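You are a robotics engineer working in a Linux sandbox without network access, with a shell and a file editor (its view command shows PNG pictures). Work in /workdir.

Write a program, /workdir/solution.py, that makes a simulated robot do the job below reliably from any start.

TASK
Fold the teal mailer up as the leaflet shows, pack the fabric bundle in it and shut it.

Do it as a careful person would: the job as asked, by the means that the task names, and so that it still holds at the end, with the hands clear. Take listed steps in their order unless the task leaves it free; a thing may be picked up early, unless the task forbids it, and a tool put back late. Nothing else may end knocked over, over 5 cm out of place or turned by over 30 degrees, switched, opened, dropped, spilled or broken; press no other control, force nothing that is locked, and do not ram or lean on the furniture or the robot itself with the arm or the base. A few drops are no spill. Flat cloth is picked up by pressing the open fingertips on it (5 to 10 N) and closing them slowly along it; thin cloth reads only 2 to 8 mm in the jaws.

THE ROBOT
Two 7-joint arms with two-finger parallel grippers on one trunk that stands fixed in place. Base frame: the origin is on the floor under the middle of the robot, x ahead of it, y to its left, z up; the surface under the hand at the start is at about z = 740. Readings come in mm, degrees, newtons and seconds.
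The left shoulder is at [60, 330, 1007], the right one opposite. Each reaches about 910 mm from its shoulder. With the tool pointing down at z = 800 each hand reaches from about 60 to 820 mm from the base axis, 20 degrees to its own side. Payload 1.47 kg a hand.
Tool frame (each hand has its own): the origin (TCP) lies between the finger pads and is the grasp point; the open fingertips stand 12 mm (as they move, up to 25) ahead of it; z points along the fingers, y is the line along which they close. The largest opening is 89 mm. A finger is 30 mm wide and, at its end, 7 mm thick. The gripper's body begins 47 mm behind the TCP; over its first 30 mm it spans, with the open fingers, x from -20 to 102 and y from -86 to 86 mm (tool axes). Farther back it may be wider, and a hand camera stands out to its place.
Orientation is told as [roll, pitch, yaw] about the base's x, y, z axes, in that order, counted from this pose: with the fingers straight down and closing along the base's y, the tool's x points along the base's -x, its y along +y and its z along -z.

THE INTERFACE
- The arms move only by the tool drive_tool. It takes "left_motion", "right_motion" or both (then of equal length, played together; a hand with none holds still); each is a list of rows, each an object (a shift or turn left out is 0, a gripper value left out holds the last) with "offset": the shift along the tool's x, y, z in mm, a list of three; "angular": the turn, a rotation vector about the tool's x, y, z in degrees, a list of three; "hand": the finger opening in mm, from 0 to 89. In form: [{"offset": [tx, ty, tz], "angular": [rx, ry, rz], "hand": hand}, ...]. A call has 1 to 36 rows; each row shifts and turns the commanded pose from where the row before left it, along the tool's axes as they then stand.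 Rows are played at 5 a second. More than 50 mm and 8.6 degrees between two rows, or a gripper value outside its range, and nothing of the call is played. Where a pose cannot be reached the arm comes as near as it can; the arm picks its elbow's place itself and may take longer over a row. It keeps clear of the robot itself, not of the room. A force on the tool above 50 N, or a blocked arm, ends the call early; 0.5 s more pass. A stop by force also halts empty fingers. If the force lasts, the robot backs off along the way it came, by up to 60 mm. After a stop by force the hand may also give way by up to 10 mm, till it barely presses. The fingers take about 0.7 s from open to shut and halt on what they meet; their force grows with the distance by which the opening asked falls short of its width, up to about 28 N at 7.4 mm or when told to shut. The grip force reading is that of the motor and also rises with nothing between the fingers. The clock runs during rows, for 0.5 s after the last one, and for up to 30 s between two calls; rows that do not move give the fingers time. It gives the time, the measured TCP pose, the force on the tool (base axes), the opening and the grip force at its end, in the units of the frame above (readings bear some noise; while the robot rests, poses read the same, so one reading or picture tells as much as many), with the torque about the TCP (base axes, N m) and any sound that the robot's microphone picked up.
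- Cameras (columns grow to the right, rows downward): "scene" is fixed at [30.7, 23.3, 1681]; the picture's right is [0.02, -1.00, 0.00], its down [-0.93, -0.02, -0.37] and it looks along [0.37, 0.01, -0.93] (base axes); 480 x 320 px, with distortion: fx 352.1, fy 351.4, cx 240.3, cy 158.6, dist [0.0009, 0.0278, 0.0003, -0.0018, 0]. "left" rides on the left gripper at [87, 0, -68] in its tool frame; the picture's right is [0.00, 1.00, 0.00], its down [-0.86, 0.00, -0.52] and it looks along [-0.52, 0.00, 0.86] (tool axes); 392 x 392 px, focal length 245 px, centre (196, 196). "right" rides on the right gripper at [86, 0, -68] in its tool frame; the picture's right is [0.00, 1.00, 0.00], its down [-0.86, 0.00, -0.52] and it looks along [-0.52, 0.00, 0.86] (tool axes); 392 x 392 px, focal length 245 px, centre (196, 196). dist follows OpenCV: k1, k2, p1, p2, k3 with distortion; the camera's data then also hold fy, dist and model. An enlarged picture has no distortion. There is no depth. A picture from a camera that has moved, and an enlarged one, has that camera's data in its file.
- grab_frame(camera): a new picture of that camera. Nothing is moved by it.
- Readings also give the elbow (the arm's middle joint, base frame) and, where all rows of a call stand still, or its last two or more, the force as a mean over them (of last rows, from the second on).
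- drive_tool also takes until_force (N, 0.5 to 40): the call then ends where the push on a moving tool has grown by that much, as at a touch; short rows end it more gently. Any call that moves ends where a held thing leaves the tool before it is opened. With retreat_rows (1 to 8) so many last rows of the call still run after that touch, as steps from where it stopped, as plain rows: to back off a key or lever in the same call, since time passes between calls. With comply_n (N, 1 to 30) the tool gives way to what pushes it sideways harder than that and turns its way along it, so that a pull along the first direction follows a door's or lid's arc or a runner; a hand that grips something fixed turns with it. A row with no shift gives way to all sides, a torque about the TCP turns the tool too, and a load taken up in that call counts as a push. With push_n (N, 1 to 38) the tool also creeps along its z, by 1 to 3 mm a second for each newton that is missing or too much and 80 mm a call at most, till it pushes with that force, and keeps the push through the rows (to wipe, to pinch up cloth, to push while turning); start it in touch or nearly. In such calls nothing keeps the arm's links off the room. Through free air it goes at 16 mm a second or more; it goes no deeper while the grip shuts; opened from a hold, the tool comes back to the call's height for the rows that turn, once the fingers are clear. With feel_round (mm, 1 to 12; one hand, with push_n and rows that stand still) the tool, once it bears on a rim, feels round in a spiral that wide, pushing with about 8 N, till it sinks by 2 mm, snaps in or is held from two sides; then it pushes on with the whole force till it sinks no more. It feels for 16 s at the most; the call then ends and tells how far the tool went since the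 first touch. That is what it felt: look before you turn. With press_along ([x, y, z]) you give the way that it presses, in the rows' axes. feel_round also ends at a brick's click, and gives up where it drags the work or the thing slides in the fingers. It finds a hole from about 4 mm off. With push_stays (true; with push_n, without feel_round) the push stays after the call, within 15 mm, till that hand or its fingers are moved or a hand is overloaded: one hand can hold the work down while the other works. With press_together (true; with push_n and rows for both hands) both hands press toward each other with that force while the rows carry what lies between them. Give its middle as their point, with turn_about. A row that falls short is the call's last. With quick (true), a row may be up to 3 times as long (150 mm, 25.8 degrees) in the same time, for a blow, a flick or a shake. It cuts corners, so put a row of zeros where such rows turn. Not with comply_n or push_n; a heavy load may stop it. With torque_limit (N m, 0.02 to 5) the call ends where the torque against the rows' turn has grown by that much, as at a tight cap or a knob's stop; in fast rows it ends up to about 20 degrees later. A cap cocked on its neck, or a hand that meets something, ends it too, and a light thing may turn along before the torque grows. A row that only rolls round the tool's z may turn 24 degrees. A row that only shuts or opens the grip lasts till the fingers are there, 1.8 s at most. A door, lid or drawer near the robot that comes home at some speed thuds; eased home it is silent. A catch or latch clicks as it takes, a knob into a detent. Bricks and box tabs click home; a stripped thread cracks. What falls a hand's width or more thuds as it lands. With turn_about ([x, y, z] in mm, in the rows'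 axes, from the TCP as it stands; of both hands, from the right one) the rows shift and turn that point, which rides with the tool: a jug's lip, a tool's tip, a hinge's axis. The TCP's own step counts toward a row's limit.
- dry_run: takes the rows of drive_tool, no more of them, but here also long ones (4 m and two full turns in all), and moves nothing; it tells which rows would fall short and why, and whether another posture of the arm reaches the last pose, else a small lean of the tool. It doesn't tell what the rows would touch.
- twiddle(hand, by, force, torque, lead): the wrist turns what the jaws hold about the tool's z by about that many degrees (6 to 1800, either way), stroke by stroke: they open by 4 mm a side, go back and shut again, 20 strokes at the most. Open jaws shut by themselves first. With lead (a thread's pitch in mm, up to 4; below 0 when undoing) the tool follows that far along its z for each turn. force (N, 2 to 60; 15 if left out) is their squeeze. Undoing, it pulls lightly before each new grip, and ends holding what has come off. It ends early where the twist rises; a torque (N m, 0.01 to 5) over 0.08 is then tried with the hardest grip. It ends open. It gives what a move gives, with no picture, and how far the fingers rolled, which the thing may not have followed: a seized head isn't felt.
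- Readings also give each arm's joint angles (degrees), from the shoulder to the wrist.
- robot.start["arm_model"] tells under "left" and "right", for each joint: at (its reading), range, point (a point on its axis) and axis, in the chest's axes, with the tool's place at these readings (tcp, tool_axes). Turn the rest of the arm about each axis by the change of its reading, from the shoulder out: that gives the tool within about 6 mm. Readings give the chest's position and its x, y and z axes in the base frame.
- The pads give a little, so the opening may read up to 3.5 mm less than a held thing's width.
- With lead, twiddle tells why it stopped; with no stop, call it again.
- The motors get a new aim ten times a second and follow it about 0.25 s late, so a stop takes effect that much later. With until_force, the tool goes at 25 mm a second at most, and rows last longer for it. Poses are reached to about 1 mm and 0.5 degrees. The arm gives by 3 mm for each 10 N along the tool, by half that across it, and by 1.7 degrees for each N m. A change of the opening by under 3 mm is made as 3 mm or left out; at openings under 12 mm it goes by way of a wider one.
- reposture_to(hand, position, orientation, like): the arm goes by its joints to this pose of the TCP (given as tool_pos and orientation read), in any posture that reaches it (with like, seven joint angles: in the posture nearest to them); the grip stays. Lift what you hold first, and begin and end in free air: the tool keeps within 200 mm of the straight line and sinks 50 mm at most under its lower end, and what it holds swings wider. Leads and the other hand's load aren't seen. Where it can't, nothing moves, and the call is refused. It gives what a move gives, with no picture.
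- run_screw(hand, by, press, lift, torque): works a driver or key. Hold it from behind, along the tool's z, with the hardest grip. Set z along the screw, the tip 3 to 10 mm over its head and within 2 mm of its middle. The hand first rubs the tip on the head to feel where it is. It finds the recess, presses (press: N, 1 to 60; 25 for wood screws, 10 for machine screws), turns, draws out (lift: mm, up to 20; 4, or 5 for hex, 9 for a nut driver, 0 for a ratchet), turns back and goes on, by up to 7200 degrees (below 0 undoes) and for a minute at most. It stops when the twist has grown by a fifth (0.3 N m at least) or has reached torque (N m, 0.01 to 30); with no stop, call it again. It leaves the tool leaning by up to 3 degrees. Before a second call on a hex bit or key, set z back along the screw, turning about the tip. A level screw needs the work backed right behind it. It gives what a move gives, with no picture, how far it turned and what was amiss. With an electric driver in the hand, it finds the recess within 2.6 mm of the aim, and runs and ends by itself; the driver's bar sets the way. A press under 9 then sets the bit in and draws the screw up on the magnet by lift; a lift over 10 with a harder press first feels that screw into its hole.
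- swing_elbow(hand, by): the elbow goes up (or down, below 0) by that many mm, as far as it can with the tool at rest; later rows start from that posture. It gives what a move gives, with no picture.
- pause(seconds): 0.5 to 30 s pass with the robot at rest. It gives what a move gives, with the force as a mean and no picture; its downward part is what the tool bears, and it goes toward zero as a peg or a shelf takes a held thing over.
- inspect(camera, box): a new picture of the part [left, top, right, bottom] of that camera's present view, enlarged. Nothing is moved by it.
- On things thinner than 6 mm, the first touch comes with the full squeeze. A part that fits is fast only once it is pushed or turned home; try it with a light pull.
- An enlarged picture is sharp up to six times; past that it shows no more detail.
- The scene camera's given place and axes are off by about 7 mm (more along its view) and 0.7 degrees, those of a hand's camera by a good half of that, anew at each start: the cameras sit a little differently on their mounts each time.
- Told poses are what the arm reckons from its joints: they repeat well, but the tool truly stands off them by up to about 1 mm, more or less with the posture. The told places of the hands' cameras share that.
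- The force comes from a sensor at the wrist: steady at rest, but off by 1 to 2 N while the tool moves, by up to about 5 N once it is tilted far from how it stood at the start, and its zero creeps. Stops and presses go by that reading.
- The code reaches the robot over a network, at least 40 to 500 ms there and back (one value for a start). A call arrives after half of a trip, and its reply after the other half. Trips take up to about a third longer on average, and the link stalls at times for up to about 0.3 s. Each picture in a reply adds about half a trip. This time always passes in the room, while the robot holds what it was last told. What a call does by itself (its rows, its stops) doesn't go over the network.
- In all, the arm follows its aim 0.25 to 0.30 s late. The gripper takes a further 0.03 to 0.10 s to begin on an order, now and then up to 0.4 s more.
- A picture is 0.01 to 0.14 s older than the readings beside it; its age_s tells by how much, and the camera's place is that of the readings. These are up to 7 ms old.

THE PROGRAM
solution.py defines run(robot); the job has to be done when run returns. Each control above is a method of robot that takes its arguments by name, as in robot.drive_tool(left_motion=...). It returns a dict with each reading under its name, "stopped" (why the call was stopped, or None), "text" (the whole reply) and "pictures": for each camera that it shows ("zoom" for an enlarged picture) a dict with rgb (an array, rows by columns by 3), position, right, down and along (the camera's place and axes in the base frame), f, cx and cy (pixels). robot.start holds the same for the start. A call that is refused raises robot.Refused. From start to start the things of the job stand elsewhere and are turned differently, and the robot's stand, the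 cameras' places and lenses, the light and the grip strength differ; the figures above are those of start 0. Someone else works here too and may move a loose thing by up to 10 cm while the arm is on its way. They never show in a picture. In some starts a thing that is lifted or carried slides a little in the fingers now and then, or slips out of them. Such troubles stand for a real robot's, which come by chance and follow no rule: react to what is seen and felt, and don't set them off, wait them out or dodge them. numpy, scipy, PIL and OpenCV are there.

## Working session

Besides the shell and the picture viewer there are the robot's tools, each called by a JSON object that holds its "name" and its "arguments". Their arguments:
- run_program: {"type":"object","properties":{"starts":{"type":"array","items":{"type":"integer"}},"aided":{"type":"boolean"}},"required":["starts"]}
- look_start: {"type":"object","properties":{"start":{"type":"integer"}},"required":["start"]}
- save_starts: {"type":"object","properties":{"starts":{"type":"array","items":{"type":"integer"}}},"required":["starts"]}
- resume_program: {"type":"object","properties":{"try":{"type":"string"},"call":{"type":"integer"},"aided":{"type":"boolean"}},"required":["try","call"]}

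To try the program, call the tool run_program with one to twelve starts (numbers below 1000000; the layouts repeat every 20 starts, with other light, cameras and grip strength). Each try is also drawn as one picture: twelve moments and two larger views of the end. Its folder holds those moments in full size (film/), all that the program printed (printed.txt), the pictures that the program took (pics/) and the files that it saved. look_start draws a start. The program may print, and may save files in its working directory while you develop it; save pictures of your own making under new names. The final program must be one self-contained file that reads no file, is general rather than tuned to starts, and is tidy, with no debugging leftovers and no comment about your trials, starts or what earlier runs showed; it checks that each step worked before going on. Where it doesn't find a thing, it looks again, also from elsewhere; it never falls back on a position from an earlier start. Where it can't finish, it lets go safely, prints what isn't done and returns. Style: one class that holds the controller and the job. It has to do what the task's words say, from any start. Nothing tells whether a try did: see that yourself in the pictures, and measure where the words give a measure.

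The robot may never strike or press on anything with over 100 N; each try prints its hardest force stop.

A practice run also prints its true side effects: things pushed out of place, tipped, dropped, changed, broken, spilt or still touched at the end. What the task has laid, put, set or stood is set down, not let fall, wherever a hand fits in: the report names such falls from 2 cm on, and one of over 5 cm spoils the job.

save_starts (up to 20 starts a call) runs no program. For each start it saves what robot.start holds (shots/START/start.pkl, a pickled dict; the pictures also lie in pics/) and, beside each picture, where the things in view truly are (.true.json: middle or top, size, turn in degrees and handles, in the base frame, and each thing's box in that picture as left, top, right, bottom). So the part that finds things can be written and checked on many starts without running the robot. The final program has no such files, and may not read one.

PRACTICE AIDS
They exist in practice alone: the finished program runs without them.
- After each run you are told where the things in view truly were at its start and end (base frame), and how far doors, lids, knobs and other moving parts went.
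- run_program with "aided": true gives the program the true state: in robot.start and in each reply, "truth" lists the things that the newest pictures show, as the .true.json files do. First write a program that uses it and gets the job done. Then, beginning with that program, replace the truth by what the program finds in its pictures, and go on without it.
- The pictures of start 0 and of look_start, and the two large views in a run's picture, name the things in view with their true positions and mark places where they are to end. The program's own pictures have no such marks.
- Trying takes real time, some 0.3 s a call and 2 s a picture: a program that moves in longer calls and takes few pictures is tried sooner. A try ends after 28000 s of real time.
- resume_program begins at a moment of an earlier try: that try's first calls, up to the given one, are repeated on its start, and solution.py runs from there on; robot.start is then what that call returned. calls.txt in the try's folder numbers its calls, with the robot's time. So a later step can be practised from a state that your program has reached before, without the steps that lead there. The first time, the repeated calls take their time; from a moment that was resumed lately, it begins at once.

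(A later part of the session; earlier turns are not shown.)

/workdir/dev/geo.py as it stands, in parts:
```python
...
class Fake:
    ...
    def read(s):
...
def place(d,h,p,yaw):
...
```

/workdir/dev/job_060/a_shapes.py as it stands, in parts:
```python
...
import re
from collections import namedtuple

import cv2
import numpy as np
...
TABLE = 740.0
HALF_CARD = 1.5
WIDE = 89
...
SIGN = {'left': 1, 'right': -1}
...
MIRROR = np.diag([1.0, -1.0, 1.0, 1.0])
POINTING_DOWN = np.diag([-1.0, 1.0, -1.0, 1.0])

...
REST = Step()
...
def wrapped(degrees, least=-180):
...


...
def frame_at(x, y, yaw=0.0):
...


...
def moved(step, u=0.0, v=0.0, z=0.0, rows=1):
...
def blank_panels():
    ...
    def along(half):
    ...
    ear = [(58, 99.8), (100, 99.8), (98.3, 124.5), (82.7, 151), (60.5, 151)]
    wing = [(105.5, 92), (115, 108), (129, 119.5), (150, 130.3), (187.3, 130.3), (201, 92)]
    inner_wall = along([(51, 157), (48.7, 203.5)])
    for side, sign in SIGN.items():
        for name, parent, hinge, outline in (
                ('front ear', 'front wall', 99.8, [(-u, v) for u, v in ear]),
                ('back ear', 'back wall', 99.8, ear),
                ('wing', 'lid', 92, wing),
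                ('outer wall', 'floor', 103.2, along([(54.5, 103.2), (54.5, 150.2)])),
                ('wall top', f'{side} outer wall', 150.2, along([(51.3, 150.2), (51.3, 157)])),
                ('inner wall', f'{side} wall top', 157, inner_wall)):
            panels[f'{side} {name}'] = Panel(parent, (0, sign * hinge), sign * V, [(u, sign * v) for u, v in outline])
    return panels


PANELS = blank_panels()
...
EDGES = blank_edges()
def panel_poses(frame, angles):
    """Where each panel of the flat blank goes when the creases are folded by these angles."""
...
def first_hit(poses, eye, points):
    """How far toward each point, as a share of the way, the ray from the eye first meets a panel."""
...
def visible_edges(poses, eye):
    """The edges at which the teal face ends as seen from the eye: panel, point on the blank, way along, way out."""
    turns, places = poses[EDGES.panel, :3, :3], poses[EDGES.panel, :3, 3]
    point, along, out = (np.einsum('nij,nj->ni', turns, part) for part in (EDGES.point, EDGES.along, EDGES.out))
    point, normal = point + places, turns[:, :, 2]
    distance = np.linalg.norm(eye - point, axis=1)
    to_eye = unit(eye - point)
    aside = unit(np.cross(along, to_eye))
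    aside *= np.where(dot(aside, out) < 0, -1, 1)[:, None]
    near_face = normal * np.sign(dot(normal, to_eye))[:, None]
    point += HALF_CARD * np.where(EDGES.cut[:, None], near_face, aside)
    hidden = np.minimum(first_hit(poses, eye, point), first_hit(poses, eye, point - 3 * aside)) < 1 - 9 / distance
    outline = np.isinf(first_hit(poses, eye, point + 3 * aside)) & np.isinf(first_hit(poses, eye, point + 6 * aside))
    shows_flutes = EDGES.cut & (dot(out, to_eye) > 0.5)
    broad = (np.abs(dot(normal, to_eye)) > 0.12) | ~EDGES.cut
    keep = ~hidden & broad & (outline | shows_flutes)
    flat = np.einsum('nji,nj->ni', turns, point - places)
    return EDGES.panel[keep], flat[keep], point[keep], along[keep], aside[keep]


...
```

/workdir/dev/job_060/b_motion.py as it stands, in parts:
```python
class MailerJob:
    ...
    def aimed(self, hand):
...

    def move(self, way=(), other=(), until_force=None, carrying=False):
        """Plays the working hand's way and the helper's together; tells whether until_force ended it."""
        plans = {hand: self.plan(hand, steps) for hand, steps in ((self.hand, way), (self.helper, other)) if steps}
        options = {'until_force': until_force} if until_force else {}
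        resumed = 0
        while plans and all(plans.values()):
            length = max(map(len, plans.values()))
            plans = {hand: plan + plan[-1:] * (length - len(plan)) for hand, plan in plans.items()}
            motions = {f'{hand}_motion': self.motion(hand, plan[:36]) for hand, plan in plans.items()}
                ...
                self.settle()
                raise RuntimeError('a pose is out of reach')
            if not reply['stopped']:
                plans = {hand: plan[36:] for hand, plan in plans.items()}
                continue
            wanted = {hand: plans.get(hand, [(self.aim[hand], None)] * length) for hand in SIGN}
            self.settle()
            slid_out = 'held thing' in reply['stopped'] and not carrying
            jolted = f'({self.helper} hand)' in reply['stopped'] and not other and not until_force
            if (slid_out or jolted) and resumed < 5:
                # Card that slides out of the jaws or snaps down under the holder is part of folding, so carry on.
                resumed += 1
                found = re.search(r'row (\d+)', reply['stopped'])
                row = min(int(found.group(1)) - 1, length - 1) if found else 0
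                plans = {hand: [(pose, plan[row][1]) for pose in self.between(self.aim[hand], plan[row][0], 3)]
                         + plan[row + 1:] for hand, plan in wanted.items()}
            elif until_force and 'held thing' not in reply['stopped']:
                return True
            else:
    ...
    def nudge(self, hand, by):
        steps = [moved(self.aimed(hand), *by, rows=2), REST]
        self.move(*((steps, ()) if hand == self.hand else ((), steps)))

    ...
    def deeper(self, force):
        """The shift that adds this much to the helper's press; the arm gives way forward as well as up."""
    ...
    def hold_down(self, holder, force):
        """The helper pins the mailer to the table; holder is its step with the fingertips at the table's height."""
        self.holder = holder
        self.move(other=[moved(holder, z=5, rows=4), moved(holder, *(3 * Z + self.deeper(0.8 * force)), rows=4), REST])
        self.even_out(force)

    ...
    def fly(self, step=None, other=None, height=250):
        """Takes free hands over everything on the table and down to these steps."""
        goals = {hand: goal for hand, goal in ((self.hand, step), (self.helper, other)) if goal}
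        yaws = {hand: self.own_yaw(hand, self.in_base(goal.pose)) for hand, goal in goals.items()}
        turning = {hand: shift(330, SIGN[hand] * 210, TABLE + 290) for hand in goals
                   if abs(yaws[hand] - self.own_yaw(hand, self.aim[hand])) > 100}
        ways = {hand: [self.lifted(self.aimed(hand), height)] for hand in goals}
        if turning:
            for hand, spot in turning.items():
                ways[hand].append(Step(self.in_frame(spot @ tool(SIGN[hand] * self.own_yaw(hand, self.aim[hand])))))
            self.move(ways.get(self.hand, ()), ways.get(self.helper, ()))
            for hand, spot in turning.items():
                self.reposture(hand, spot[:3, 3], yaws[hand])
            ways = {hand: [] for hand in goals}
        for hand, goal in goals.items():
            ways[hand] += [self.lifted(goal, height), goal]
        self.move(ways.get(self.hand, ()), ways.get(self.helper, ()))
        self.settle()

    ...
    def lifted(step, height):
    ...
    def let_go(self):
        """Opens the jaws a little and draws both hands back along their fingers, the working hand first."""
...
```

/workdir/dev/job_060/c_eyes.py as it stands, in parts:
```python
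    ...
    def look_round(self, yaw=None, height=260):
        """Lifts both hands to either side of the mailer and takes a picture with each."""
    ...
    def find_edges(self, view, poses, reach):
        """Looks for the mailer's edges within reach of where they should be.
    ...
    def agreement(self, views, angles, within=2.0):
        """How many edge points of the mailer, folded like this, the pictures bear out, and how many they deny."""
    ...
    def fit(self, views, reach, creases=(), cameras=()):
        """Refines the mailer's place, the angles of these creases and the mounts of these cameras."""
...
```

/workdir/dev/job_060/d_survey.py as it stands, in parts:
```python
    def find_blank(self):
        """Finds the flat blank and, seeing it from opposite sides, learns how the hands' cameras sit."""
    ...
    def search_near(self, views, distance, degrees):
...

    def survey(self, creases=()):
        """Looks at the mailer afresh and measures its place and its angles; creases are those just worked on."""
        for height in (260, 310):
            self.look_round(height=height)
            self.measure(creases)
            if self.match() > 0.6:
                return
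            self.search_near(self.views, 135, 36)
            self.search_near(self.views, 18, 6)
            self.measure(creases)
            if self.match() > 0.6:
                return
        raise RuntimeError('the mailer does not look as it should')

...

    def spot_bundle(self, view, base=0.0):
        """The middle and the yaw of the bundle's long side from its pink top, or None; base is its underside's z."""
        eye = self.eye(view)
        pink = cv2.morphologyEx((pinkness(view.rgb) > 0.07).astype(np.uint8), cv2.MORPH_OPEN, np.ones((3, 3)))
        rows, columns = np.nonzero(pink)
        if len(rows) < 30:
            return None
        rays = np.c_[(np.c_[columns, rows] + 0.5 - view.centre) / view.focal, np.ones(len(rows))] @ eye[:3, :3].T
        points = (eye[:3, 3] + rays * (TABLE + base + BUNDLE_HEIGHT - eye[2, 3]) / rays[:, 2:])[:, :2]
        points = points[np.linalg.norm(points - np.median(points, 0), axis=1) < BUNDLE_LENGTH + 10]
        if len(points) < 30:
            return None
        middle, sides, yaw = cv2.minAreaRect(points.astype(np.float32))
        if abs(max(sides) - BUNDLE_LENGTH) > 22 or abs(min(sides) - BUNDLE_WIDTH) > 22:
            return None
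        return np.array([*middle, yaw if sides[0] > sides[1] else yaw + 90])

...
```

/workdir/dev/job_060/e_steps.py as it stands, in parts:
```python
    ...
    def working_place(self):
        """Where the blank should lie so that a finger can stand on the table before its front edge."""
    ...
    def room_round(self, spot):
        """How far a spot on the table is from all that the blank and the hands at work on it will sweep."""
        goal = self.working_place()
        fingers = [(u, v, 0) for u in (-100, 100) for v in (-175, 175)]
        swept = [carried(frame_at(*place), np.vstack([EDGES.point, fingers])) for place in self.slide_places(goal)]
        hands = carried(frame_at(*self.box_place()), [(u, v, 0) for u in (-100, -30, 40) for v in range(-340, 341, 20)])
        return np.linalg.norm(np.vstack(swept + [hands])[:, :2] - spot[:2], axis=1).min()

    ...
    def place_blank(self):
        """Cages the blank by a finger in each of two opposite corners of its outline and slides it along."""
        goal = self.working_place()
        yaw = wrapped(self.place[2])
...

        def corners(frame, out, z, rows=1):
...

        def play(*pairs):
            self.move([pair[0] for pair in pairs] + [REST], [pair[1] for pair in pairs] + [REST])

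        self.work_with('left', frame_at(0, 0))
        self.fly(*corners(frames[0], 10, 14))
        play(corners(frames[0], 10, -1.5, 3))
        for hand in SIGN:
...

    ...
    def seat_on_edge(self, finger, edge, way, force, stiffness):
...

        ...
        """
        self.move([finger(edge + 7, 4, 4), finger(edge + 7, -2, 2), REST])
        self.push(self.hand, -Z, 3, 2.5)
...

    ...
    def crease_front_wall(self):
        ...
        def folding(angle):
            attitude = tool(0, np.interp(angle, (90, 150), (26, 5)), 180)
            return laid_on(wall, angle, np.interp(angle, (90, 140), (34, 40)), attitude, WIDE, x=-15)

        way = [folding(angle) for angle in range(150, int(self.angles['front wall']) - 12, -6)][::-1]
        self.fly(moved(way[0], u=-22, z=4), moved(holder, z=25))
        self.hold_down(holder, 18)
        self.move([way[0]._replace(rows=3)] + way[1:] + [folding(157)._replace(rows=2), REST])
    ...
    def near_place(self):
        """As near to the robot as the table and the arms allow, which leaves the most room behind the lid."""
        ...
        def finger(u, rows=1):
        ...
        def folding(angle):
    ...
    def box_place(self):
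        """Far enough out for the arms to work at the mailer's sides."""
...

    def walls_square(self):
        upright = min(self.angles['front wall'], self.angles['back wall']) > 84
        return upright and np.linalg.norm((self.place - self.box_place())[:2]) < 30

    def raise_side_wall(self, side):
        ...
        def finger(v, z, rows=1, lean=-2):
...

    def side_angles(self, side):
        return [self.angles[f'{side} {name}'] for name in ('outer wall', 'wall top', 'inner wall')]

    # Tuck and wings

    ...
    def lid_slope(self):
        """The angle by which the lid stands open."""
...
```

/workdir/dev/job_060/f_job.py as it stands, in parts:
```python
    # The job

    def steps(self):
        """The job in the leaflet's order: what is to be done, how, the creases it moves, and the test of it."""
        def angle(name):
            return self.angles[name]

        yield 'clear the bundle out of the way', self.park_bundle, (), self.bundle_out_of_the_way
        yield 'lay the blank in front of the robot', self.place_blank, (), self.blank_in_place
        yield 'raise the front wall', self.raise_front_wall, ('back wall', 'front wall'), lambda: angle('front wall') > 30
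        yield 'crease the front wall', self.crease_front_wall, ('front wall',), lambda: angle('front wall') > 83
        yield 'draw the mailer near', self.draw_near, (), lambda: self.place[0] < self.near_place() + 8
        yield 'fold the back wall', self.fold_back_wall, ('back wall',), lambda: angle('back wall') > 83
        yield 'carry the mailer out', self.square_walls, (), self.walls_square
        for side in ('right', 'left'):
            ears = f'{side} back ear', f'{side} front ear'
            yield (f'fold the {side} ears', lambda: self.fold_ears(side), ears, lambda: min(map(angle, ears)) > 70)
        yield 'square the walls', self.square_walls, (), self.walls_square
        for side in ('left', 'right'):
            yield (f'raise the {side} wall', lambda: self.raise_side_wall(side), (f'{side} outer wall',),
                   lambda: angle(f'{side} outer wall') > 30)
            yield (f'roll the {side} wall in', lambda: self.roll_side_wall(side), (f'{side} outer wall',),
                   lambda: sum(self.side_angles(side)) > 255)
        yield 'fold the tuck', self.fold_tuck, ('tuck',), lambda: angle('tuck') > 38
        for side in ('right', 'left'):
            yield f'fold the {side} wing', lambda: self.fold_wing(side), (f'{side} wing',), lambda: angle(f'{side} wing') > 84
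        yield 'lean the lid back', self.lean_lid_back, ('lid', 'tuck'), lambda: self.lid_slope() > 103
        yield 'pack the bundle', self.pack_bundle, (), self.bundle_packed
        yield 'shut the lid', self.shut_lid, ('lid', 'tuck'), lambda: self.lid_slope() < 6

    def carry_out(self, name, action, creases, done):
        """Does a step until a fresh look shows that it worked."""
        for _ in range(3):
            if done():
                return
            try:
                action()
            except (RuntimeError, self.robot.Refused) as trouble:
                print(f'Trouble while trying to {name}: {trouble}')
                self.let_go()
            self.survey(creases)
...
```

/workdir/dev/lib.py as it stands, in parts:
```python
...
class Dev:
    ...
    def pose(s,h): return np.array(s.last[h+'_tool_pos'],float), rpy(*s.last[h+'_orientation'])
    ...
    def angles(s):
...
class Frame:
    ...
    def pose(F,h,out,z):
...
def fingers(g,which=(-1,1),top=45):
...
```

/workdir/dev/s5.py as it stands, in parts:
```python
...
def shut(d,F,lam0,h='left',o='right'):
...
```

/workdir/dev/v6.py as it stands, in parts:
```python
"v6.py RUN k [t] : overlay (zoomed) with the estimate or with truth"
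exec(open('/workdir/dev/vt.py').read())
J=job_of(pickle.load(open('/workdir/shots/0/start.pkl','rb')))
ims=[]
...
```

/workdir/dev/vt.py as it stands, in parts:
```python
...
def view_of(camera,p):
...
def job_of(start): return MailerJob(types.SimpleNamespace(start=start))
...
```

View /workdir/a.png

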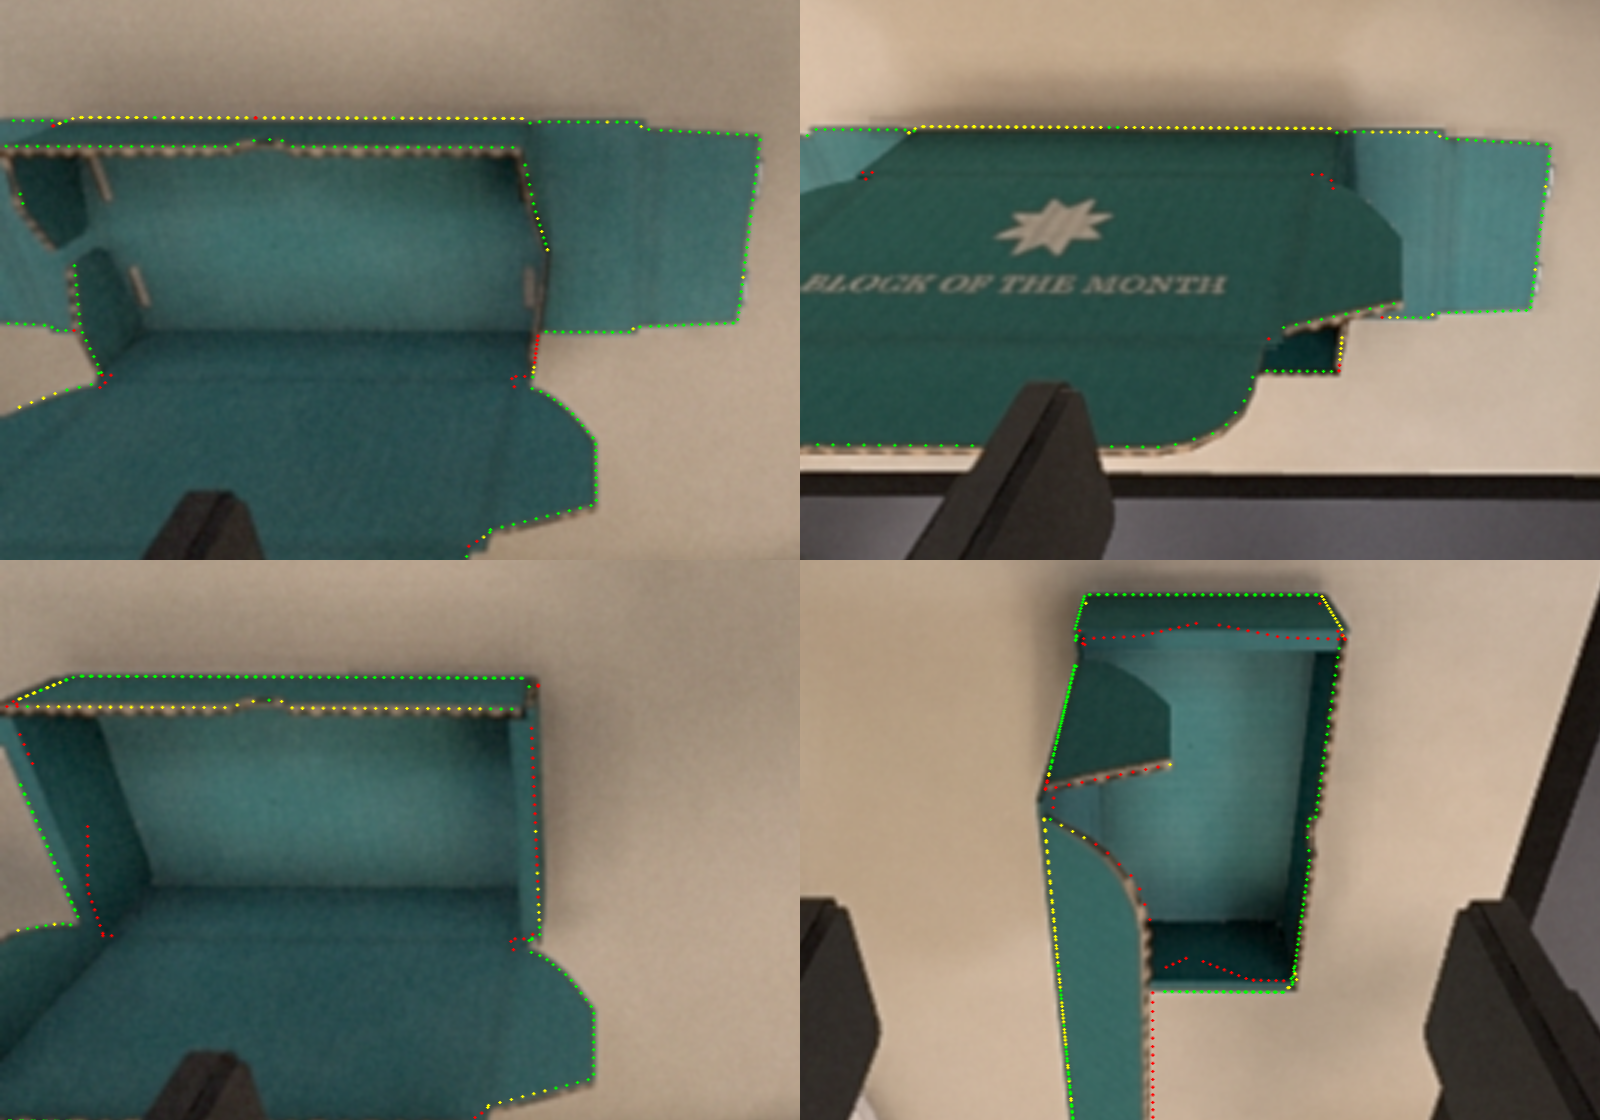

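```bash
cd /workdir && cat > dev/v7.py <<'E'
"residual statistics per edge segment, with truth"
exec(open('/workdir/dev/vt.py').read())
from collections import defaultdict
J=job_of(pickle.load(open('/workdir/shots/0/start.pkl','rb')))
R=defaultdict(list)
for f in sorted(glob.glob('/workdir/runs/06[0-9]_start*/sv*.pkl')):
    S=pickle.load(open(f,'rb'))
    if S['before'] is None or S['truth'][0] is None or not S['truth'][1]: continue
    J.__dict__.update(S['after']); J.angles={**S['before']['angles'],**S['truth'][1]}; J.place=S['truth'][0]
    vs=[view_of(c,p) for c,p in S['taken'] if c!='scene'][-2:]
    poses=panel_poses(frame_at(*J.place),J.angles); names=list(PANELS)
    for v in vs:
        pan,flat,pl,off=J.find_edges(v,poses,4)
        for p,q,o in zip(pan,flat,off):
            i=np.argmin(np.linalg.norm(EDGES.point[:,:2]-q[:2],axis=1)+1e3*(EDGES.panel!=p))
            n=names[p].replace('left ','').replace('right ',''); out=EDGES.out[i]*(1,np.sign(EDGES.point[i][1]),1)
            d='u+' if out[0]>.8 else 'u-' if out[0]<-.8 else 'v+' if out[1]>.8 else 'v-' if out[1]<-.8 else 'dg'
            a=J.angles[names[p]]
            R[(n,d,'cut' if EDGES.cut[i] else 'crease','up' if abs(poses[p][2,2])<.6 else 'flat')].append(o)
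for k in sorted(R):
    o=np.array(R[k]); g=o[np.isfinite(o)]
    if len(o)>150: print(*k,len(o),f'found {len(g)/len(o):.2f}',np.percentile(g,[25,50,75]) if len(g) else '')
E
python3 dev/v7.py
```

```text
back ear u+ cut flat 1071 found 1.00 [-1.04 -0.42  0.4 ]
back ear u+ cut up 1500 found 0.51 [-0.99 -0.04  0.6 ]
back ear u- cut up 175 found 0.94 [-1.01 -0.47  0.44]
back ear v+ cut flat 330 found 1.00 [-1.03 -0.51 -0.  ]
back ear v- crease up 233 found 0.97 [-0.61  0.07  1.08]
back wall u+ crease up 192 found 0.77 [-1.64 -0.54 -0.1 ]
back wall u+ cut up 274 found 0.17 [0.08 1.59 2.18]
back wall u- crease up 442 found 1.00 [-2.11 -1.05 -0.63]
back wall v+ crease up 427 found 0.99 [-1.05 -0.07  1.03]
floor u+ crease flat 449 found 1.00 [-2.11 -1.05 -0.63]
floor u- crease flat 2346 found 1.00 [-1.13 -0.95 -0.02]
floor v+ crease flat 566 found 0.98 [-1.08 -0.63 -0.01]
front ear u+ cut flat 258 found 0.25 [-1.27 -1.02 -0.58]
front ear u+ cut up 268 found 0.94 [-0.61 -0.11  0.09]
front ear u- cut flat 821 found 1.00 [-0.48  0.02  0.54]
front ear u- cut up 1560 found 0.58 [-1.34 -0.46  0.33]
front ear v+ cut flat 310 found 1.00 [-1.04 -0.5  -0.04]
front ear v- crease up 582 found 0.86 [-0.74 -0.05  1.  ]
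front wall u+ crease up 2346 found 1.00 [-1.13 -0.95 -0.03]
front wall u- cut flat 1676 found 1.00 [-0.08  0.06  1.  ]
front wall u- cut up 4724 found 0.98 [-1.04 -0.46  0.41]
front wall v+ crease up 588 found 0.86 [-1.   -0.08  0.92]
inner wall u+ cut flat 1298 found 0.99 [-1.   -0.07  0.46]
inner wall u- cut flat 1381 found 0.98 [-0.48  0.05  0.62]
inner wall v+ cut flat 2483 found 0.98 [-0.53  0.01  0.56]
lid u+ crease up 802 found 0.93 [-0.46  1.01  2.24]
lid v+ crease up 590 found 0.81 [-0.57  0.63  1.57]
outer wall u+ cut flat 653 found 0.96 [-0.03  0.6   1.13]
outer wall u+ cut up 246 found 0.96 [-0.46  0.55  1.08]
outer wall u- cut flat 752 found 0.98 [0.44 0.96 1.62]
outer wall u- cut up 269 found 0.96 [-0.05  0.43  1.02]
outer wall v+ crease up 982 found 1.00 [-0.55 -0.05  0.46]
outer wall v+ cut flat 269 found 0.96 [0.55 1.08 1.68]
outer wall v- crease up 568 found 0.97 [-1.08 -0.63 -0.01]
tuck u+ cut flat 906 found 0.91 [-2.15 -0.35  0.5 ]
tuck u+ cut up 1110 found 0.78 [0.63 1.67 2.9 ]
tuck u- crease flat 549 found 1.00 [0.05 2.01 2.27]
tuck u- crease up 294 found 0.84 [-1.61  0.5   0.73]
tuck v+ cut flat 473 found 0.97 [-1.05  0.04  0.96]
tuck v+ cut up 459 found 0.75 [0.36 1.14 2.61]
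wall top u+ cut flat 198 found 0.97 [-0.49  0.07  0.58]
wall top u- cut flat 168 found 0.98 [-0.03  0.51  1.08]
wall top v- crease flat 1745 found 1.00 [-0.12  0.56  1.6 ]
wing dg cut flat 337 found 1.00 [0.71 1.5  2.11]
wing dg cut up 378 found 0.96 [-1.55 -0.55  0.01]
wing u+ cut flat 554 found 1.00 [-1.13 -0.44  0.09]
wing u+ cut up 823 found 0.83 [-0.47  0.42  1.97]
wing u- cut flat 312 found 0.97 [1.61 2.17 2.73]
wing u- cut up 168 found 0.94 [-1.07 -0.45  0.45]
wing v+ cut flat 920 found 0.99 [-0.09  0.16  0.73]
wing v+ cut up 942 found 0.95 [-1.05 -0.18  0.47]
wing v- crease up 332 found 0.89 [-0.95  0.57  1.22]
```

```bash
cd /workdir && python3 - <<'E'
import re
def sub(p,*pairs):
    s=open(p).read()
    for a,b in pairs:
        assert s.count(a)==1,(p,a,s.count(a))
        s=s.replace(a,b)
    open(p,'w').write(s)
sub('job/a_shapes.py',
('''    point += HALF_CARD * np.where(EDGES.cut[:, None], near_face, aside)
    hidden = np.minimum(first_hit(poses, eye, point), first_hit(poses, eye, point - 3 * aside)) < 1 - 9 / distance
''','''    in_shadow = point[:, 2:] < TABLE + 2 * HALF_CARD
    point += HALF_CARD * np.where(EDGES.cut[:, None], near_face, aside * np.where(in_shadow, 0.4, 1))
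    hidden = first_hit(poses, eye, point) < 1 - 0.3 / distance
    hidden |= first_hit(poses, eye, point - 3 * aside) < 1 - 9 / distance
'''),
("along([(54.5, 103.2), (54.5, 150.2)])","along([(55.2, 103.2), (55.2, 150.2)])"),
("POINTING_DOWN = np","SIDE_WALL = 'outer wall', 'wall top', 'inner wall'\nPOINTING_DOWN = np"))
sub('job/b_motion.py',
("until_force=None, carrying=False):","until_force=None, carrying=False, touching=False):"),
("""            jolted = f'({self.helper} hand)' in reply['stopped'] and not other and not until_force
""","""            on_holder = f'({self.helper} hand)' in reply['stopped'] and not other
            jolted = 'passed its limit' in reply['stopped'] and (touching or on_holder)
"""),
("# Card that slides out of the jaws or snaps down under the holder is part of folding, so carry on.","# Card that slides out of the jaws and the brief jolt of a touch are part of folding, so carry on."),
("""        self.move(other=[moved(holder, z=5, rows=4), moved(holder, *(3 * Z + self.deeper(0.8 * force)), rows=4), REST])
""","""        self.move(other=[moved(holder, z=11, rows=3), moved(holder, z=6, rows=3),
                         moved(holder, *(3 * Z + self.deeper(0.8 * force)), rows=7), REST], touching=True)
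"""),
("ways[hand] += [self.lifted(goal, height), goal]","ways[hand] += [self.lifted(goal, height), self.lifted(goal, min(height, goal.pose[2, 3] + 20)), goal]"),
("steps = [moved(self.aimed(hand), *by, rows=2), REST]\n        self.move(*((steps, ()) if hand == self.hand else ((), steps)))",
 "steps = [moved(self.aimed(hand), *by, rows=2), REST]\n        self.move(*((steps, ()) if hand == self.hand else ((), steps)), touching=True)"))
s=open('job/e_steps.py').read()
s=re.sub(r"        self\.angles\.update\(\{.*?\}\)\n","",s,flags=re.S)
s=re.sub(r"        self\.angles\[[^\n]*\] = \d+\n","",s)
open('job/e_steps.py','w').write(s)
sub('job/e_steps.py',
("""        goal = self.working_place()
        yaw = wrapped(self.place[2])
""","""        goal = self.working_place()
        goal[0] += np.clip(goal[0] - self.place[0], 0, 8)  # The blank lags behind the fingers.
        yaw = wrapped(self.place[2])
"""),
("""        def play(*pairs):
            self.move([pair[0] for pair in pairs] + [REST], [pair[1] for pair in pairs] + [REST])
""","""        def play(*pairs):
            self.move([pair[0] for pair in pairs] + [REST], [pair[1] for pair in pairs] + [REST], touching=True)
"""),
("play(corners(frames[0], 10, -1.5, 3))","play(corners(frames[0], 10, 4, 3), corners(frames[0], 10, -1.5, 4))"),
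("self.move([finger(edge + 7, 4, 4), finger(edge + 7, -2, 2), REST])","self.move([finger(edge + 7, 8, 3), finger(edge + 7, 3, 3), finger(edge + 7, -2, 5), REST], touching=True)"),
("""np.interp(angle, (90, 140), (34, 40)), attitude, WIDE, x=-15)

        way = [folding(angle) for angle in range(150, int(self.angles['front wall']) - 12, -6)][::-1]
        self.fly(moved(way[0], u=-22, z=4), moved(holder, z=25))
""","""np.interp(angle, (30, 60, 90, 140), (41, 34, 34, 40)), attitude, WIDE, x=-15)

        way = [folding(angle) for angle in range(30, 151, 6) if angle > self.angles['front wall'] - 14]
        self.fly(moved(way[0], u=-22, z=4), moved(holder, z=25))
"""),
("""    def walls_square(self):
        upright = min(self.angles['front wall'], self.angles['back wall']) > 84
        return upright and np.linalg.norm((self.place - self.box_place())[:2]) < 30
""","""    def box_in_place(self):
        upright = min(self.angles['front wall'], self.angles['back wall']) > 78
        return upright and np.linalg.norm((self.place - self.box_place())[:2]) < 30
"""),
("""    def side_angles(self, side):
        return [self.angles[f'{side} {name}'] for name in ('outer wall', 'wall top', 'inner wall')]

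""",""))
s=open('job/d_survey.py').read()
a=s.index("    def survey("); b=s.index("    def spot_bundle")
s=s[:a]+'''    def survey(self, hoped=None):
        """Looks at the mailer afresh and measures its place and its angles, given those that a step should leave."""
        before = self.place, self.angles
        for height in (260, 310):
            self.look_round(height=height)
            for moved_by in (0, 135):
                self.place, self.angles = before
                if moved_by:
                    self.search_near(self.views, moved_by, 36)
                    self.search_near(self.views, 18, 6)
                self.measure(hoped or {})
                if self.match() > 0.6:
                    return
        raise RuntimeError('the mailer does not look as it should')

    def match(self):
        borne_out, denied = self.agreement(self.views, self.angles)
        return borne_out / max(1, borne_out + denied)

    @staticmethod
    def guesses(crease):
        """The ways in which a crease may stand after work on it; the parts of a side wall go together."""
        side, _, part = crease.partition(' ')
        if part == SIDE_WALL[0]:
            return [{f'{side} {name}': angle for name, angle in zip(SIDE_WALL, (outer, *rolled))}
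                    for outer in range(0, 89, 8) for rolled in ((0, 0), (11, 10), (38, 10), (40, 58), (88, 92))]
        if part in SIDE_WALL:
            return []
        return [{crease: angle} for angle in (range(0, 13, 3) if crease == 'floor' else range(-44, 116, 4))]

    def measure(self, hoped):
        def merit(guess):
            return np.subtract(*self.agreement(self.views, {**self.angles, **guess})) - (6 if guess else 0)

        worked = [name for name in PANELS if abs(hoped.get(name, self.angles[name]) - self.angles[name]) > 8]
        self.angles = {**self.angles, **hoped}
        for reach in (14, 7):
            self.fit(self.views, reach)
        for name in worked:
            self.angles.update(max([{}, *self.guesses(name)], key=merit))
        for reach in (5, 3):
            self.fit(self.views, reach, sorted({'front wall', 'back wall', 'lid', *worked} - {'floor'}))

'''+s[b:]
open('job/d_survey.py','w').write(s)
open('job/f_job.py','w').write('''
    # The job

    def steps(self):
        """The job in the leaflet's order: what is to be done, how, the angles that it should leave, and its test."""
        def past(angle, *creases):
            return lambda: min(self.angles[name] for name in creases) > angle

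        def ears(end, angle):
            return {f'{side} {end} ear': angle for side in SIGN}

        upright = {'front wall': 88, 'back wall': 91}
        yield 'clear the bundle out of the way', self.park_bundle, {}, self.bundle_out_of_the_way
        yield 'lay the blank in front of the robot', self.place_blank, {}, self.blank_in_place
        yield 'raise the front wall', self.raise_front_wall, {'back wall': 10, 'front wall': 36}, past(28, 'front wall')
        yield ('crease the front wall', self.crease_front_wall, {'floor': 10, 'front wall': 88, **ears('front', -34)},
               past(80, 'front wall'))
        yield 'draw the mailer near', self.draw_near, {}, lambda: self.place[0] < self.near_place() + 10
        yield ('fold the back wall', self.fold_back_wall, {'floor': 0, 'back wall': 92, **ears('back', -34)},
               past(83, 'back wall'))
        yield 'carry the mailer out', self.square_walls, upright, self.box_in_place
        for side in ('right', 'left'):
            folded = {f'{side} back ear': 82, f'{side} front ear': 82}
            yield (f'fold the {side} ears', partial(self.fold_ears, side),
                   {**folded, 'front wall': 81, 'back wall': 84}, past(68, *folded))
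        yield 'square the walls', self.square_walls, upright, self.box_in_place
        for side in ('left', 'right'):
            wall = [f'{side} {part}' for part in SIDE_WALL]
            yield (f'raise the {side} wall', partial(self.raise_side_wall, side), dict(zip(wall, (43, 11, 10))),
                   past(30, wall[0]))
            yield (f'roll the {side} wall in', partial(self.roll_side_wall, side),
                   dict.fromkeys(wall + [f'{side} back ear', f'{side} front ear'], 89), past(72, *wall))
        yield 'fold the tuck', self.fold_tuck, {'tuck': 50}, past(36, 'tuck')
        for side in ('right', 'left'):
            yield f'fold the {side} wing', partial(self.fold_wing, side), {f'{side} wing': 89}, past(77, f'{side} wing')
        yield 'lean the lid back', self.lean_lid_back, {'lid': -18, 'tuck': 38}, lambda: self.lid_slope() > 102
        yield 'pack the bundle', self.pack_bundle, {}, self.bundle_packed
        yield 'shut the lid', self.shut_lid, {'back wall': 91, 'lid': 91, 'tuck': 88}, lambda: self.lid_slope() < 6

    def carry_out(self, name, action, hoped, done):
        """Does a step until a fresh look shows that it worked; one that folds nothing is left out if not needed."""
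        if not hoped and done():
            return
        for _ in range(4):
            try:
                action()
            except (RuntimeError, self.robot.Refused) as trouble:
                print(f'Trouble while trying to {name}: {trouble}')
                self.let_go()
            self.survey(hoped)
            if done():
                return
        raise RuntimeError('four tries did not do it')

    def run(self):
        name = 'find the mailer'
        try:
            self.find_blank()
            for name, *step in self.steps():
                self.carry_out(name, *step)
            print('The mailer is folded, packed and shut.')
        except (RuntimeError, self.robot.Refused) as trouble:
            self.let_go()
            print(f'Not done: {name}, and all that follows it ({trouble}).')
''')
sub('job/a_shapes.py',("from collections import namedtuple\n","from collections import namedtuple\nfrom functools import partial\n"))
E
grep -n "self.angles" job/e_steps.py
cat > dev/v8.py <<'E'
"offline chain: replays the recorded surveys with the present vision code, without truth"
exec(open('/workdir/dev/vt.py').read())
AB={n:''.join(w[0] for w in n.split()).upper() for n in PANELS}
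for d in sys.argv[1:]:
    J=job_of(pickle.load(open('/workdir/shots/0/start.pkl','rb'))); steps={s[0]:s for s in J.steps()}; print('==',d)
    for f in sorted(glob.glob(f'/workdir/runs/{d}/sv*.pkl')):
        S=pickle.load(open(f,'rb')); pl,ang=S['truth']
        if S['before'] is None: J.__dict__.update(S['after']); continue
        J.place=S['before']['place']; J.views=[view_of(c,p) for c,p in S['taken'] if c!='scene'][-2:]
        st=steps[S['name']]; t=time.time(); J.measure(st[2]); t=time.time()-t
        ok=st[3]() if not st[0].startswith('clear') else ''
        show=[n for n in PANELS if n in st[2] or n in('front wall','back wall','lid') or (n in ang and abs(ang[n]-J.angles[n])>5)]
        print(f[-6:-4],S['name'][:18].ljust(18),str(ok)[:1],f'{t:.0f}s m{J.match():.2f}',None if pl is None else np.round(J.place-pl,1),' '.join(f"{AB[n]}={J.angles[n]:.0f}"+(f"/{ang[n]:.0f}" if n in ang and abs(ang[n]-J.angles[n])>1.5 else '') for n in show))
E
python3 dev/v8.py 060_start1 060_start2 060_start12 060_start15
```

```text
139:        way = [folding(angle) for angle in range(30, 151, 6) if angle > self.angles['front wall'] - 14]
178:        now = max(9.0, self.angles['back wall'] - 1)
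245:        upright = min(self.angles['front wall'], self.angles['back wall']) > 78
318:        return 180 - self.angles['back wall'] - self.angles['lid']
322:        tilt = turn(V, 90 - self.angles['back wall'], (54, 0, HALF_CARD)) @ turn(V, -self.angles['lid'], (54, 0, 48.5))
335:        start = np.clip(self.angles['tuck'], 0, 50)
357:        first_pass = self.angles[f'{side} wing'] < 55
467:        slope, bend = self.lid_slope(), self.angles['tuck']
== 060_start1
02 clear the bundle o  1s m0.96 [0.  0.1 0. ] FW=0 BW=-0 L=0
03 lay the blank in f T 1s m0.96 [0.2 0.1 0.1] FW=-0 BW=2/-0 L=1
04 raise the front wa T 7s m0.97 [ 0.1 -0.3 -0. ] FW=37 BW=10 L=0
05 crease the front w T 12s m0.95 [ 0.3 -0.1  0. ] F=10 FW=86 BW=9 L=1 LFE=-31 RFE=-34
06 draw the mailer ne T 1s m0.96 [-0.3 -0.3  0.4] FW=83 BW=10 L=0
07 fold the back wall T 11s m0.91 [ 0.7 -0.1  0.3] F=0 FW=83 BW=93 L=0 LBE=-35 RBE=-34
08 carry the mailer o T 1s m0.95 [-0.   0.2  0.2] FW=86 BW=92 L=2
09 fold the right ear T 7s m0.92 [ 0.7 -0.3  0.2] FW=81 BW=82 L=2 RFE=78/81 RBE=80/82
10 fold the left ears T 7s m0.91 [ 0.5 -0.1 -0. ] FW=80 BW=81 L=0 LFE=80 LBE=80
11 square the walls   T 4s m0.93 [0.3 0.4 0. ] FW=87 BW=91 L=2
12 raise the left wal T 6s m0.88 [ 0.7 -0.3 -0.2] FW=84 BW=88 L=-1/1 LOW=40/43 LWT=13/7 LIW=13/15
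13 roll the left wall F 13s m0.94 [ 0.7 -0.1 -0. ] FW=87 BW=89 L=-0 LFE=89 LBE=89 LOW=89 LWT=44/86 LIW=58/93
14 raise the right wa T 5s m0.86 [ 0.7 -0.5  0.1] FW=88 BW=89 L=0 LWT=44/86 LIW=58/93 RFE=78/84 ROW=42 RWT=9/13 RIW=8/3
15 roll the right wal F 12s m0.95 [ 0.6 -0.4  0. ] FW=88 BW=90 L=0 LWT=44/86 LIW=58/93 RFE=89 RBE=89 ROW=89 RWT=45/89 RIW=58/90
16 fold the tuck      T 4s m0.90 [ 1.1 -0.9  0.3] FW=89 BW=89 L=2 T=47/50 LWT=44/86 LIW=58/93 RWT=45/89 RIW=58/90
17 fold the right win T 4s m0.93 [ 0.5 -0.4  0.2] FW=89 BW=91 L=-2 LWT=44/86 LIW=58/93 RW=85/89 RWT=45/89 RIW=58/90
18 fold the left wing T 4s m0.90 [0.9 0.3 0. ] FW=89 BW=90 L=-2 LW=85/88 LWT=44/86 LIW=58/93 RWT=45/89 RIW=58/90
19 lean the lid back  T 8s m0.83 [0.5 0.  0.2] FW=89 BW=89 L=-16/-18 T=34/38 LWT=44/86 LIW=58/93 RWT=45/89 RIW=58/90
20 pack the bundle    T 1s m0.84 [0.4 0.1 0.1] FW=89 BW=88 L=-15/-18 LWT=44/86 LIW=58/93 RWT=45/89 RIW=58/90
21 shut the lid       T 7s m0.97 [-0.1  0.3 -0.1] FW=90 BW=92 L=90 T=88 LWT=44/86 LIW=58/93 RWT=45/89 RIW=58/90
== 060_start2
02 clear the bundle o  1s m0.97 [-1.5 -1.4 -0.1] FW=0 BW=-0 L=1
03 lay the blank in f T 1s m0.96 [-1.5 -1.4  0.1] FW=0 BW=2/0 L=-2/0
04 raise the front wa T 7s m0.97 [-1.2 -1.2 -0.1] FW=35 BW=9 L=1
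05 crease the front w T 12s m0.97 [-2.1 -1.2  0.1] F=10 FW=88 BW=8/10 L=2 LFE=-32/-34 RFE=-36/-34
06 draw the mailer ne T 1s m0.90 [-2.4 -1.4  0.1] FW=84 BW=9 L=0
07 fold the back wall T 12s m0.91 [-1.  -1.2  0.1] F=0 FW=83 BW=92 L=0 LBE=-33 RBE=-33
08 carry the mailer o T 1s m0.95 [-1.3 -0.8  0.2] FW=88 BW=91 L=1
09 fold the right ear T 8s m0.89 [-1.8 -1.6  0.1] FW=81 BW=79 L=2 RFE=79/82 RBE=77/80
10 fold the left ears T 7s m0.92 [-1.4 -0.9  0.2] FW=81 BW=80 L=1 LFE=81 LBE=79
11 square the walls   T 4s m0.92 [-1.7 -0.6  0.3] FW=89 BW=91 L=2
12 raise the left wal F 6s m0.95 [-1.8 -1.2  0.2] FW=89 BW=92 L=0 LOW=1 LWT=4/10 LIW=3/1
13 raise the left wal T 5s m0.91 [-1.6 -1.1  0.2] FW=86 BW=87 L=-1/1 LOW=42/43 LWT=11/15 LIW=10/4
14 roll the left wall F 12s m0.93 [-1.3 -0.8  0.2] FW=87 BW=88 L=0 LFE=89 LBE=89 LOW=89 LWT=44/86 LIW=58/94
15 raise the right wa T 5s m0.85 [-1.3 -0.9  0.4] FW=88 BW=88 L=0 LWT=44/85 LIW=58/94 RBE=77/83 ROW=41 RWT=11/15 RIW=8/3
16 roll the right wal F 12s m0.91 [-0.7 -1.1  0.2] FW=88 BW=90 L=0 LWT=44/85 LIW=58/94 RFE=89 RBE=89 ROW=89 RWT=43/89 RIW=58/90
17 fold the tuck      T 4s m0.85 [-0.9 -1.5  0.1] FW=89 BW=89 L=2 T=46/50 LWT=44/85 LIW=58/94 RWT=43/89 RIW=58/90
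18 fold the right win T 4s m0.91 [-0.9 -1.7 -0.1] FW=89 BW=92 L=-2/-0 LWT=44/85 LIW=58/94 RW=85/90 RWT=43/89 RIW=58/90
19 fold the left wing T 4s m0.91 [-1.2 -0.9 -0.2] FW=89 BW=91 L=-1 LW=84/87 LWT=44/85 LIW=58/94 RWT=43/89 RIW=58/90
20 lean the lid back  T 8s m0.88 [-1.4 -0.7  0.1] FW=89 BW=87 L=-13/-17 T=33/38 LWT=44/85 LIW=58/94 RWT=43/89 RIW=58/90
21 pack the bundle    T 1s m0.85 [-1.7 -0.6  0.2] FW=89 BW=87/89 L=-13/-17 LWT=44/85 LIW=58/94 RWT=43/89 RIW=58/90
22 shut the lid       T 8s m0.97 [-2.  -0.8  0.1] FW=90 BW=92 L=90 T=88 LW=84/89 LWT=44/85 LIW=58/94 RWT=43/89 RIW=58/90
== 060_start12
02 clear the bundle o  1s m0.98 [-0.2 -0.8 -0.1] FW=-1 BW=-1 L=2
03 lay the blank in f T 1s m0.96 [-0.1 -1.  -0.2] FW=-0 BW=1 L=3/0
04 raise the front wa T 7s m0.97 [ 0.1 -0.7 -0.1] FW=36 BW=10 L=1
05 crease the front w T 11s m0.97 [-0.5 -0.6 -0.2] F=10 FW=88 BW=9 L=1 LFE=-35 RFE=-37
06 draw the mailer ne T 1s m0.92 [-0.8 -0.9 -0.1] FW=83 BW=10 L=0
07 fold the back wall T 11s m0.91 [ 0.2 -1.2 -0.2] F=0 FW=82 BW=93 L=0 LBE=-34 RBE=-34
08 carry the mailer o T 1s m0.95 [ 0.2 -0.6 -0.2] FW=88 BW=92 L=1
09 fold the right ear T 8s m0.91 [ 0.6 -0.9 -0.1] FW=81 BW=84 L=0 RFE=80/82 RBE=80/82
10 fold the left ears T 8s m0.91 [ 0.6 -0.9  0.1] FW=80 BW=82 L=1 LFE=79 LBE=81
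11 square the walls   T 4s m0.94 [ 0.3 -0.7 -0.1] FW=89 BW=92 L=1
12 raise the left wal F 6s m0.92 [ 0.3 -0.9 -0.2] FW=88 BW=93 L=-1/1 LOW=1 LWT=-1 LIW=-2/-0
13 raise the left wal T 6s m0.89 [ 0.5 -0.9 -0.3] FW=84 BW=89 L=-1/1 LOW=34/43 LWT=81/8 LIW=84/19
14 roll the left wall F 12s m0.94 [ 0.4 -1.4 -0.1] FW=87 BW=89 L=-1/1 LFE=89 LBE=89 LOW=88 LWT=45/88 LIW=58/91
15 raise the right wa T 4s m0.88 [ 0.3 -1.   0.1] FW=88 BW=89 L=-0 LWT=45/88 LIW=58/92 ROW=42 RWT=9/12 RIW=8/5
16 roll the right wal F 11s m0.96 [ 0.  -1.4 -0. ] FW=88 BW=90 L=-0 LWT=45/88 LIW=58/92 RFE=89 RBE=89 ROW=89 RWT=44/88 RIW=58/91
17 fold the tuck      T 3s m0.89 [ 0.2 -0.8  0. ] FW=89 BW=90 L=0 T=47/50 LWT=45/88 LIW=58/92 RWT=44/88 RIW=58/91
18 fold the right win T 4s m0.93 [ 0.1 -1.1  0.1] FW=89 BW=91 L=-1 LWT=45/88 LIW=58/92 RW=83/87 RWT=44/88 RIW=58/91
19 fold the left wing F 3s m0.86 [ 0.3 -0.7 -0.1] FW=89 BW=91 L=0 LW=-1 LWT=45/88 LIW=58/92 RWT=44/88 RIW=58/91
20 fold the left wing T 3s m0.91 [ 0.7 -0.5 -0.3] FW=89 BW=91 L=-2 LW=87/88 LWT=45/88 LIW=58/92 RWT=44/88 RIW=58/91
21 lean the lid back  T 6s m0.88 [ 0.5 -0.6 -0. ] FW=89 BW=90 L=-18 T=35/38 LWT=45/88 LIW=58/92 RWT=44/88 RIW=58/91
22 pack the bundle    T 1s m0.84 [ 0.6 -0.9  0. ] FW=89 BW=90 L=-18 LWT=45/88 LIW=58/92 RWT=44/88 RIW=58/91
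23 shut the lid       T 7s m0.96 [-0.4 -0.6 -0.1] FW=90 BW=92 L=90 T=88 LWT=45/87 LIW=58/92 RW=83/89 RWT=44/88 RIW=58/91
== 060_start15
02 lay the blank in f T 1s m0.96 [ 0.3 -0.   0.1] FW=-0 BW=2/-0 L=-1
03 raise the front wa T 5s m0.97 [ 0.9  0.3 -0. ] FW=35 BW=10 L=1
04 crease the front w F 8s m0.98 [ 0.3  0.2 -0. ] F=0 FW=36 BW=10 L=2 LFE=-1 RFE=-7
05 crease the front w F 10s m0.97 [ 0.4  0.2 -0.1] F=0 FW=36 BW=10 L=1 LFE=-1 RFE=-9
06 crease the front w F 9s m0.97 [ 0.3  0.1 -0.2] F=3 FW=35 BW=10 L=1 LFE=-1 RFE=-8
```

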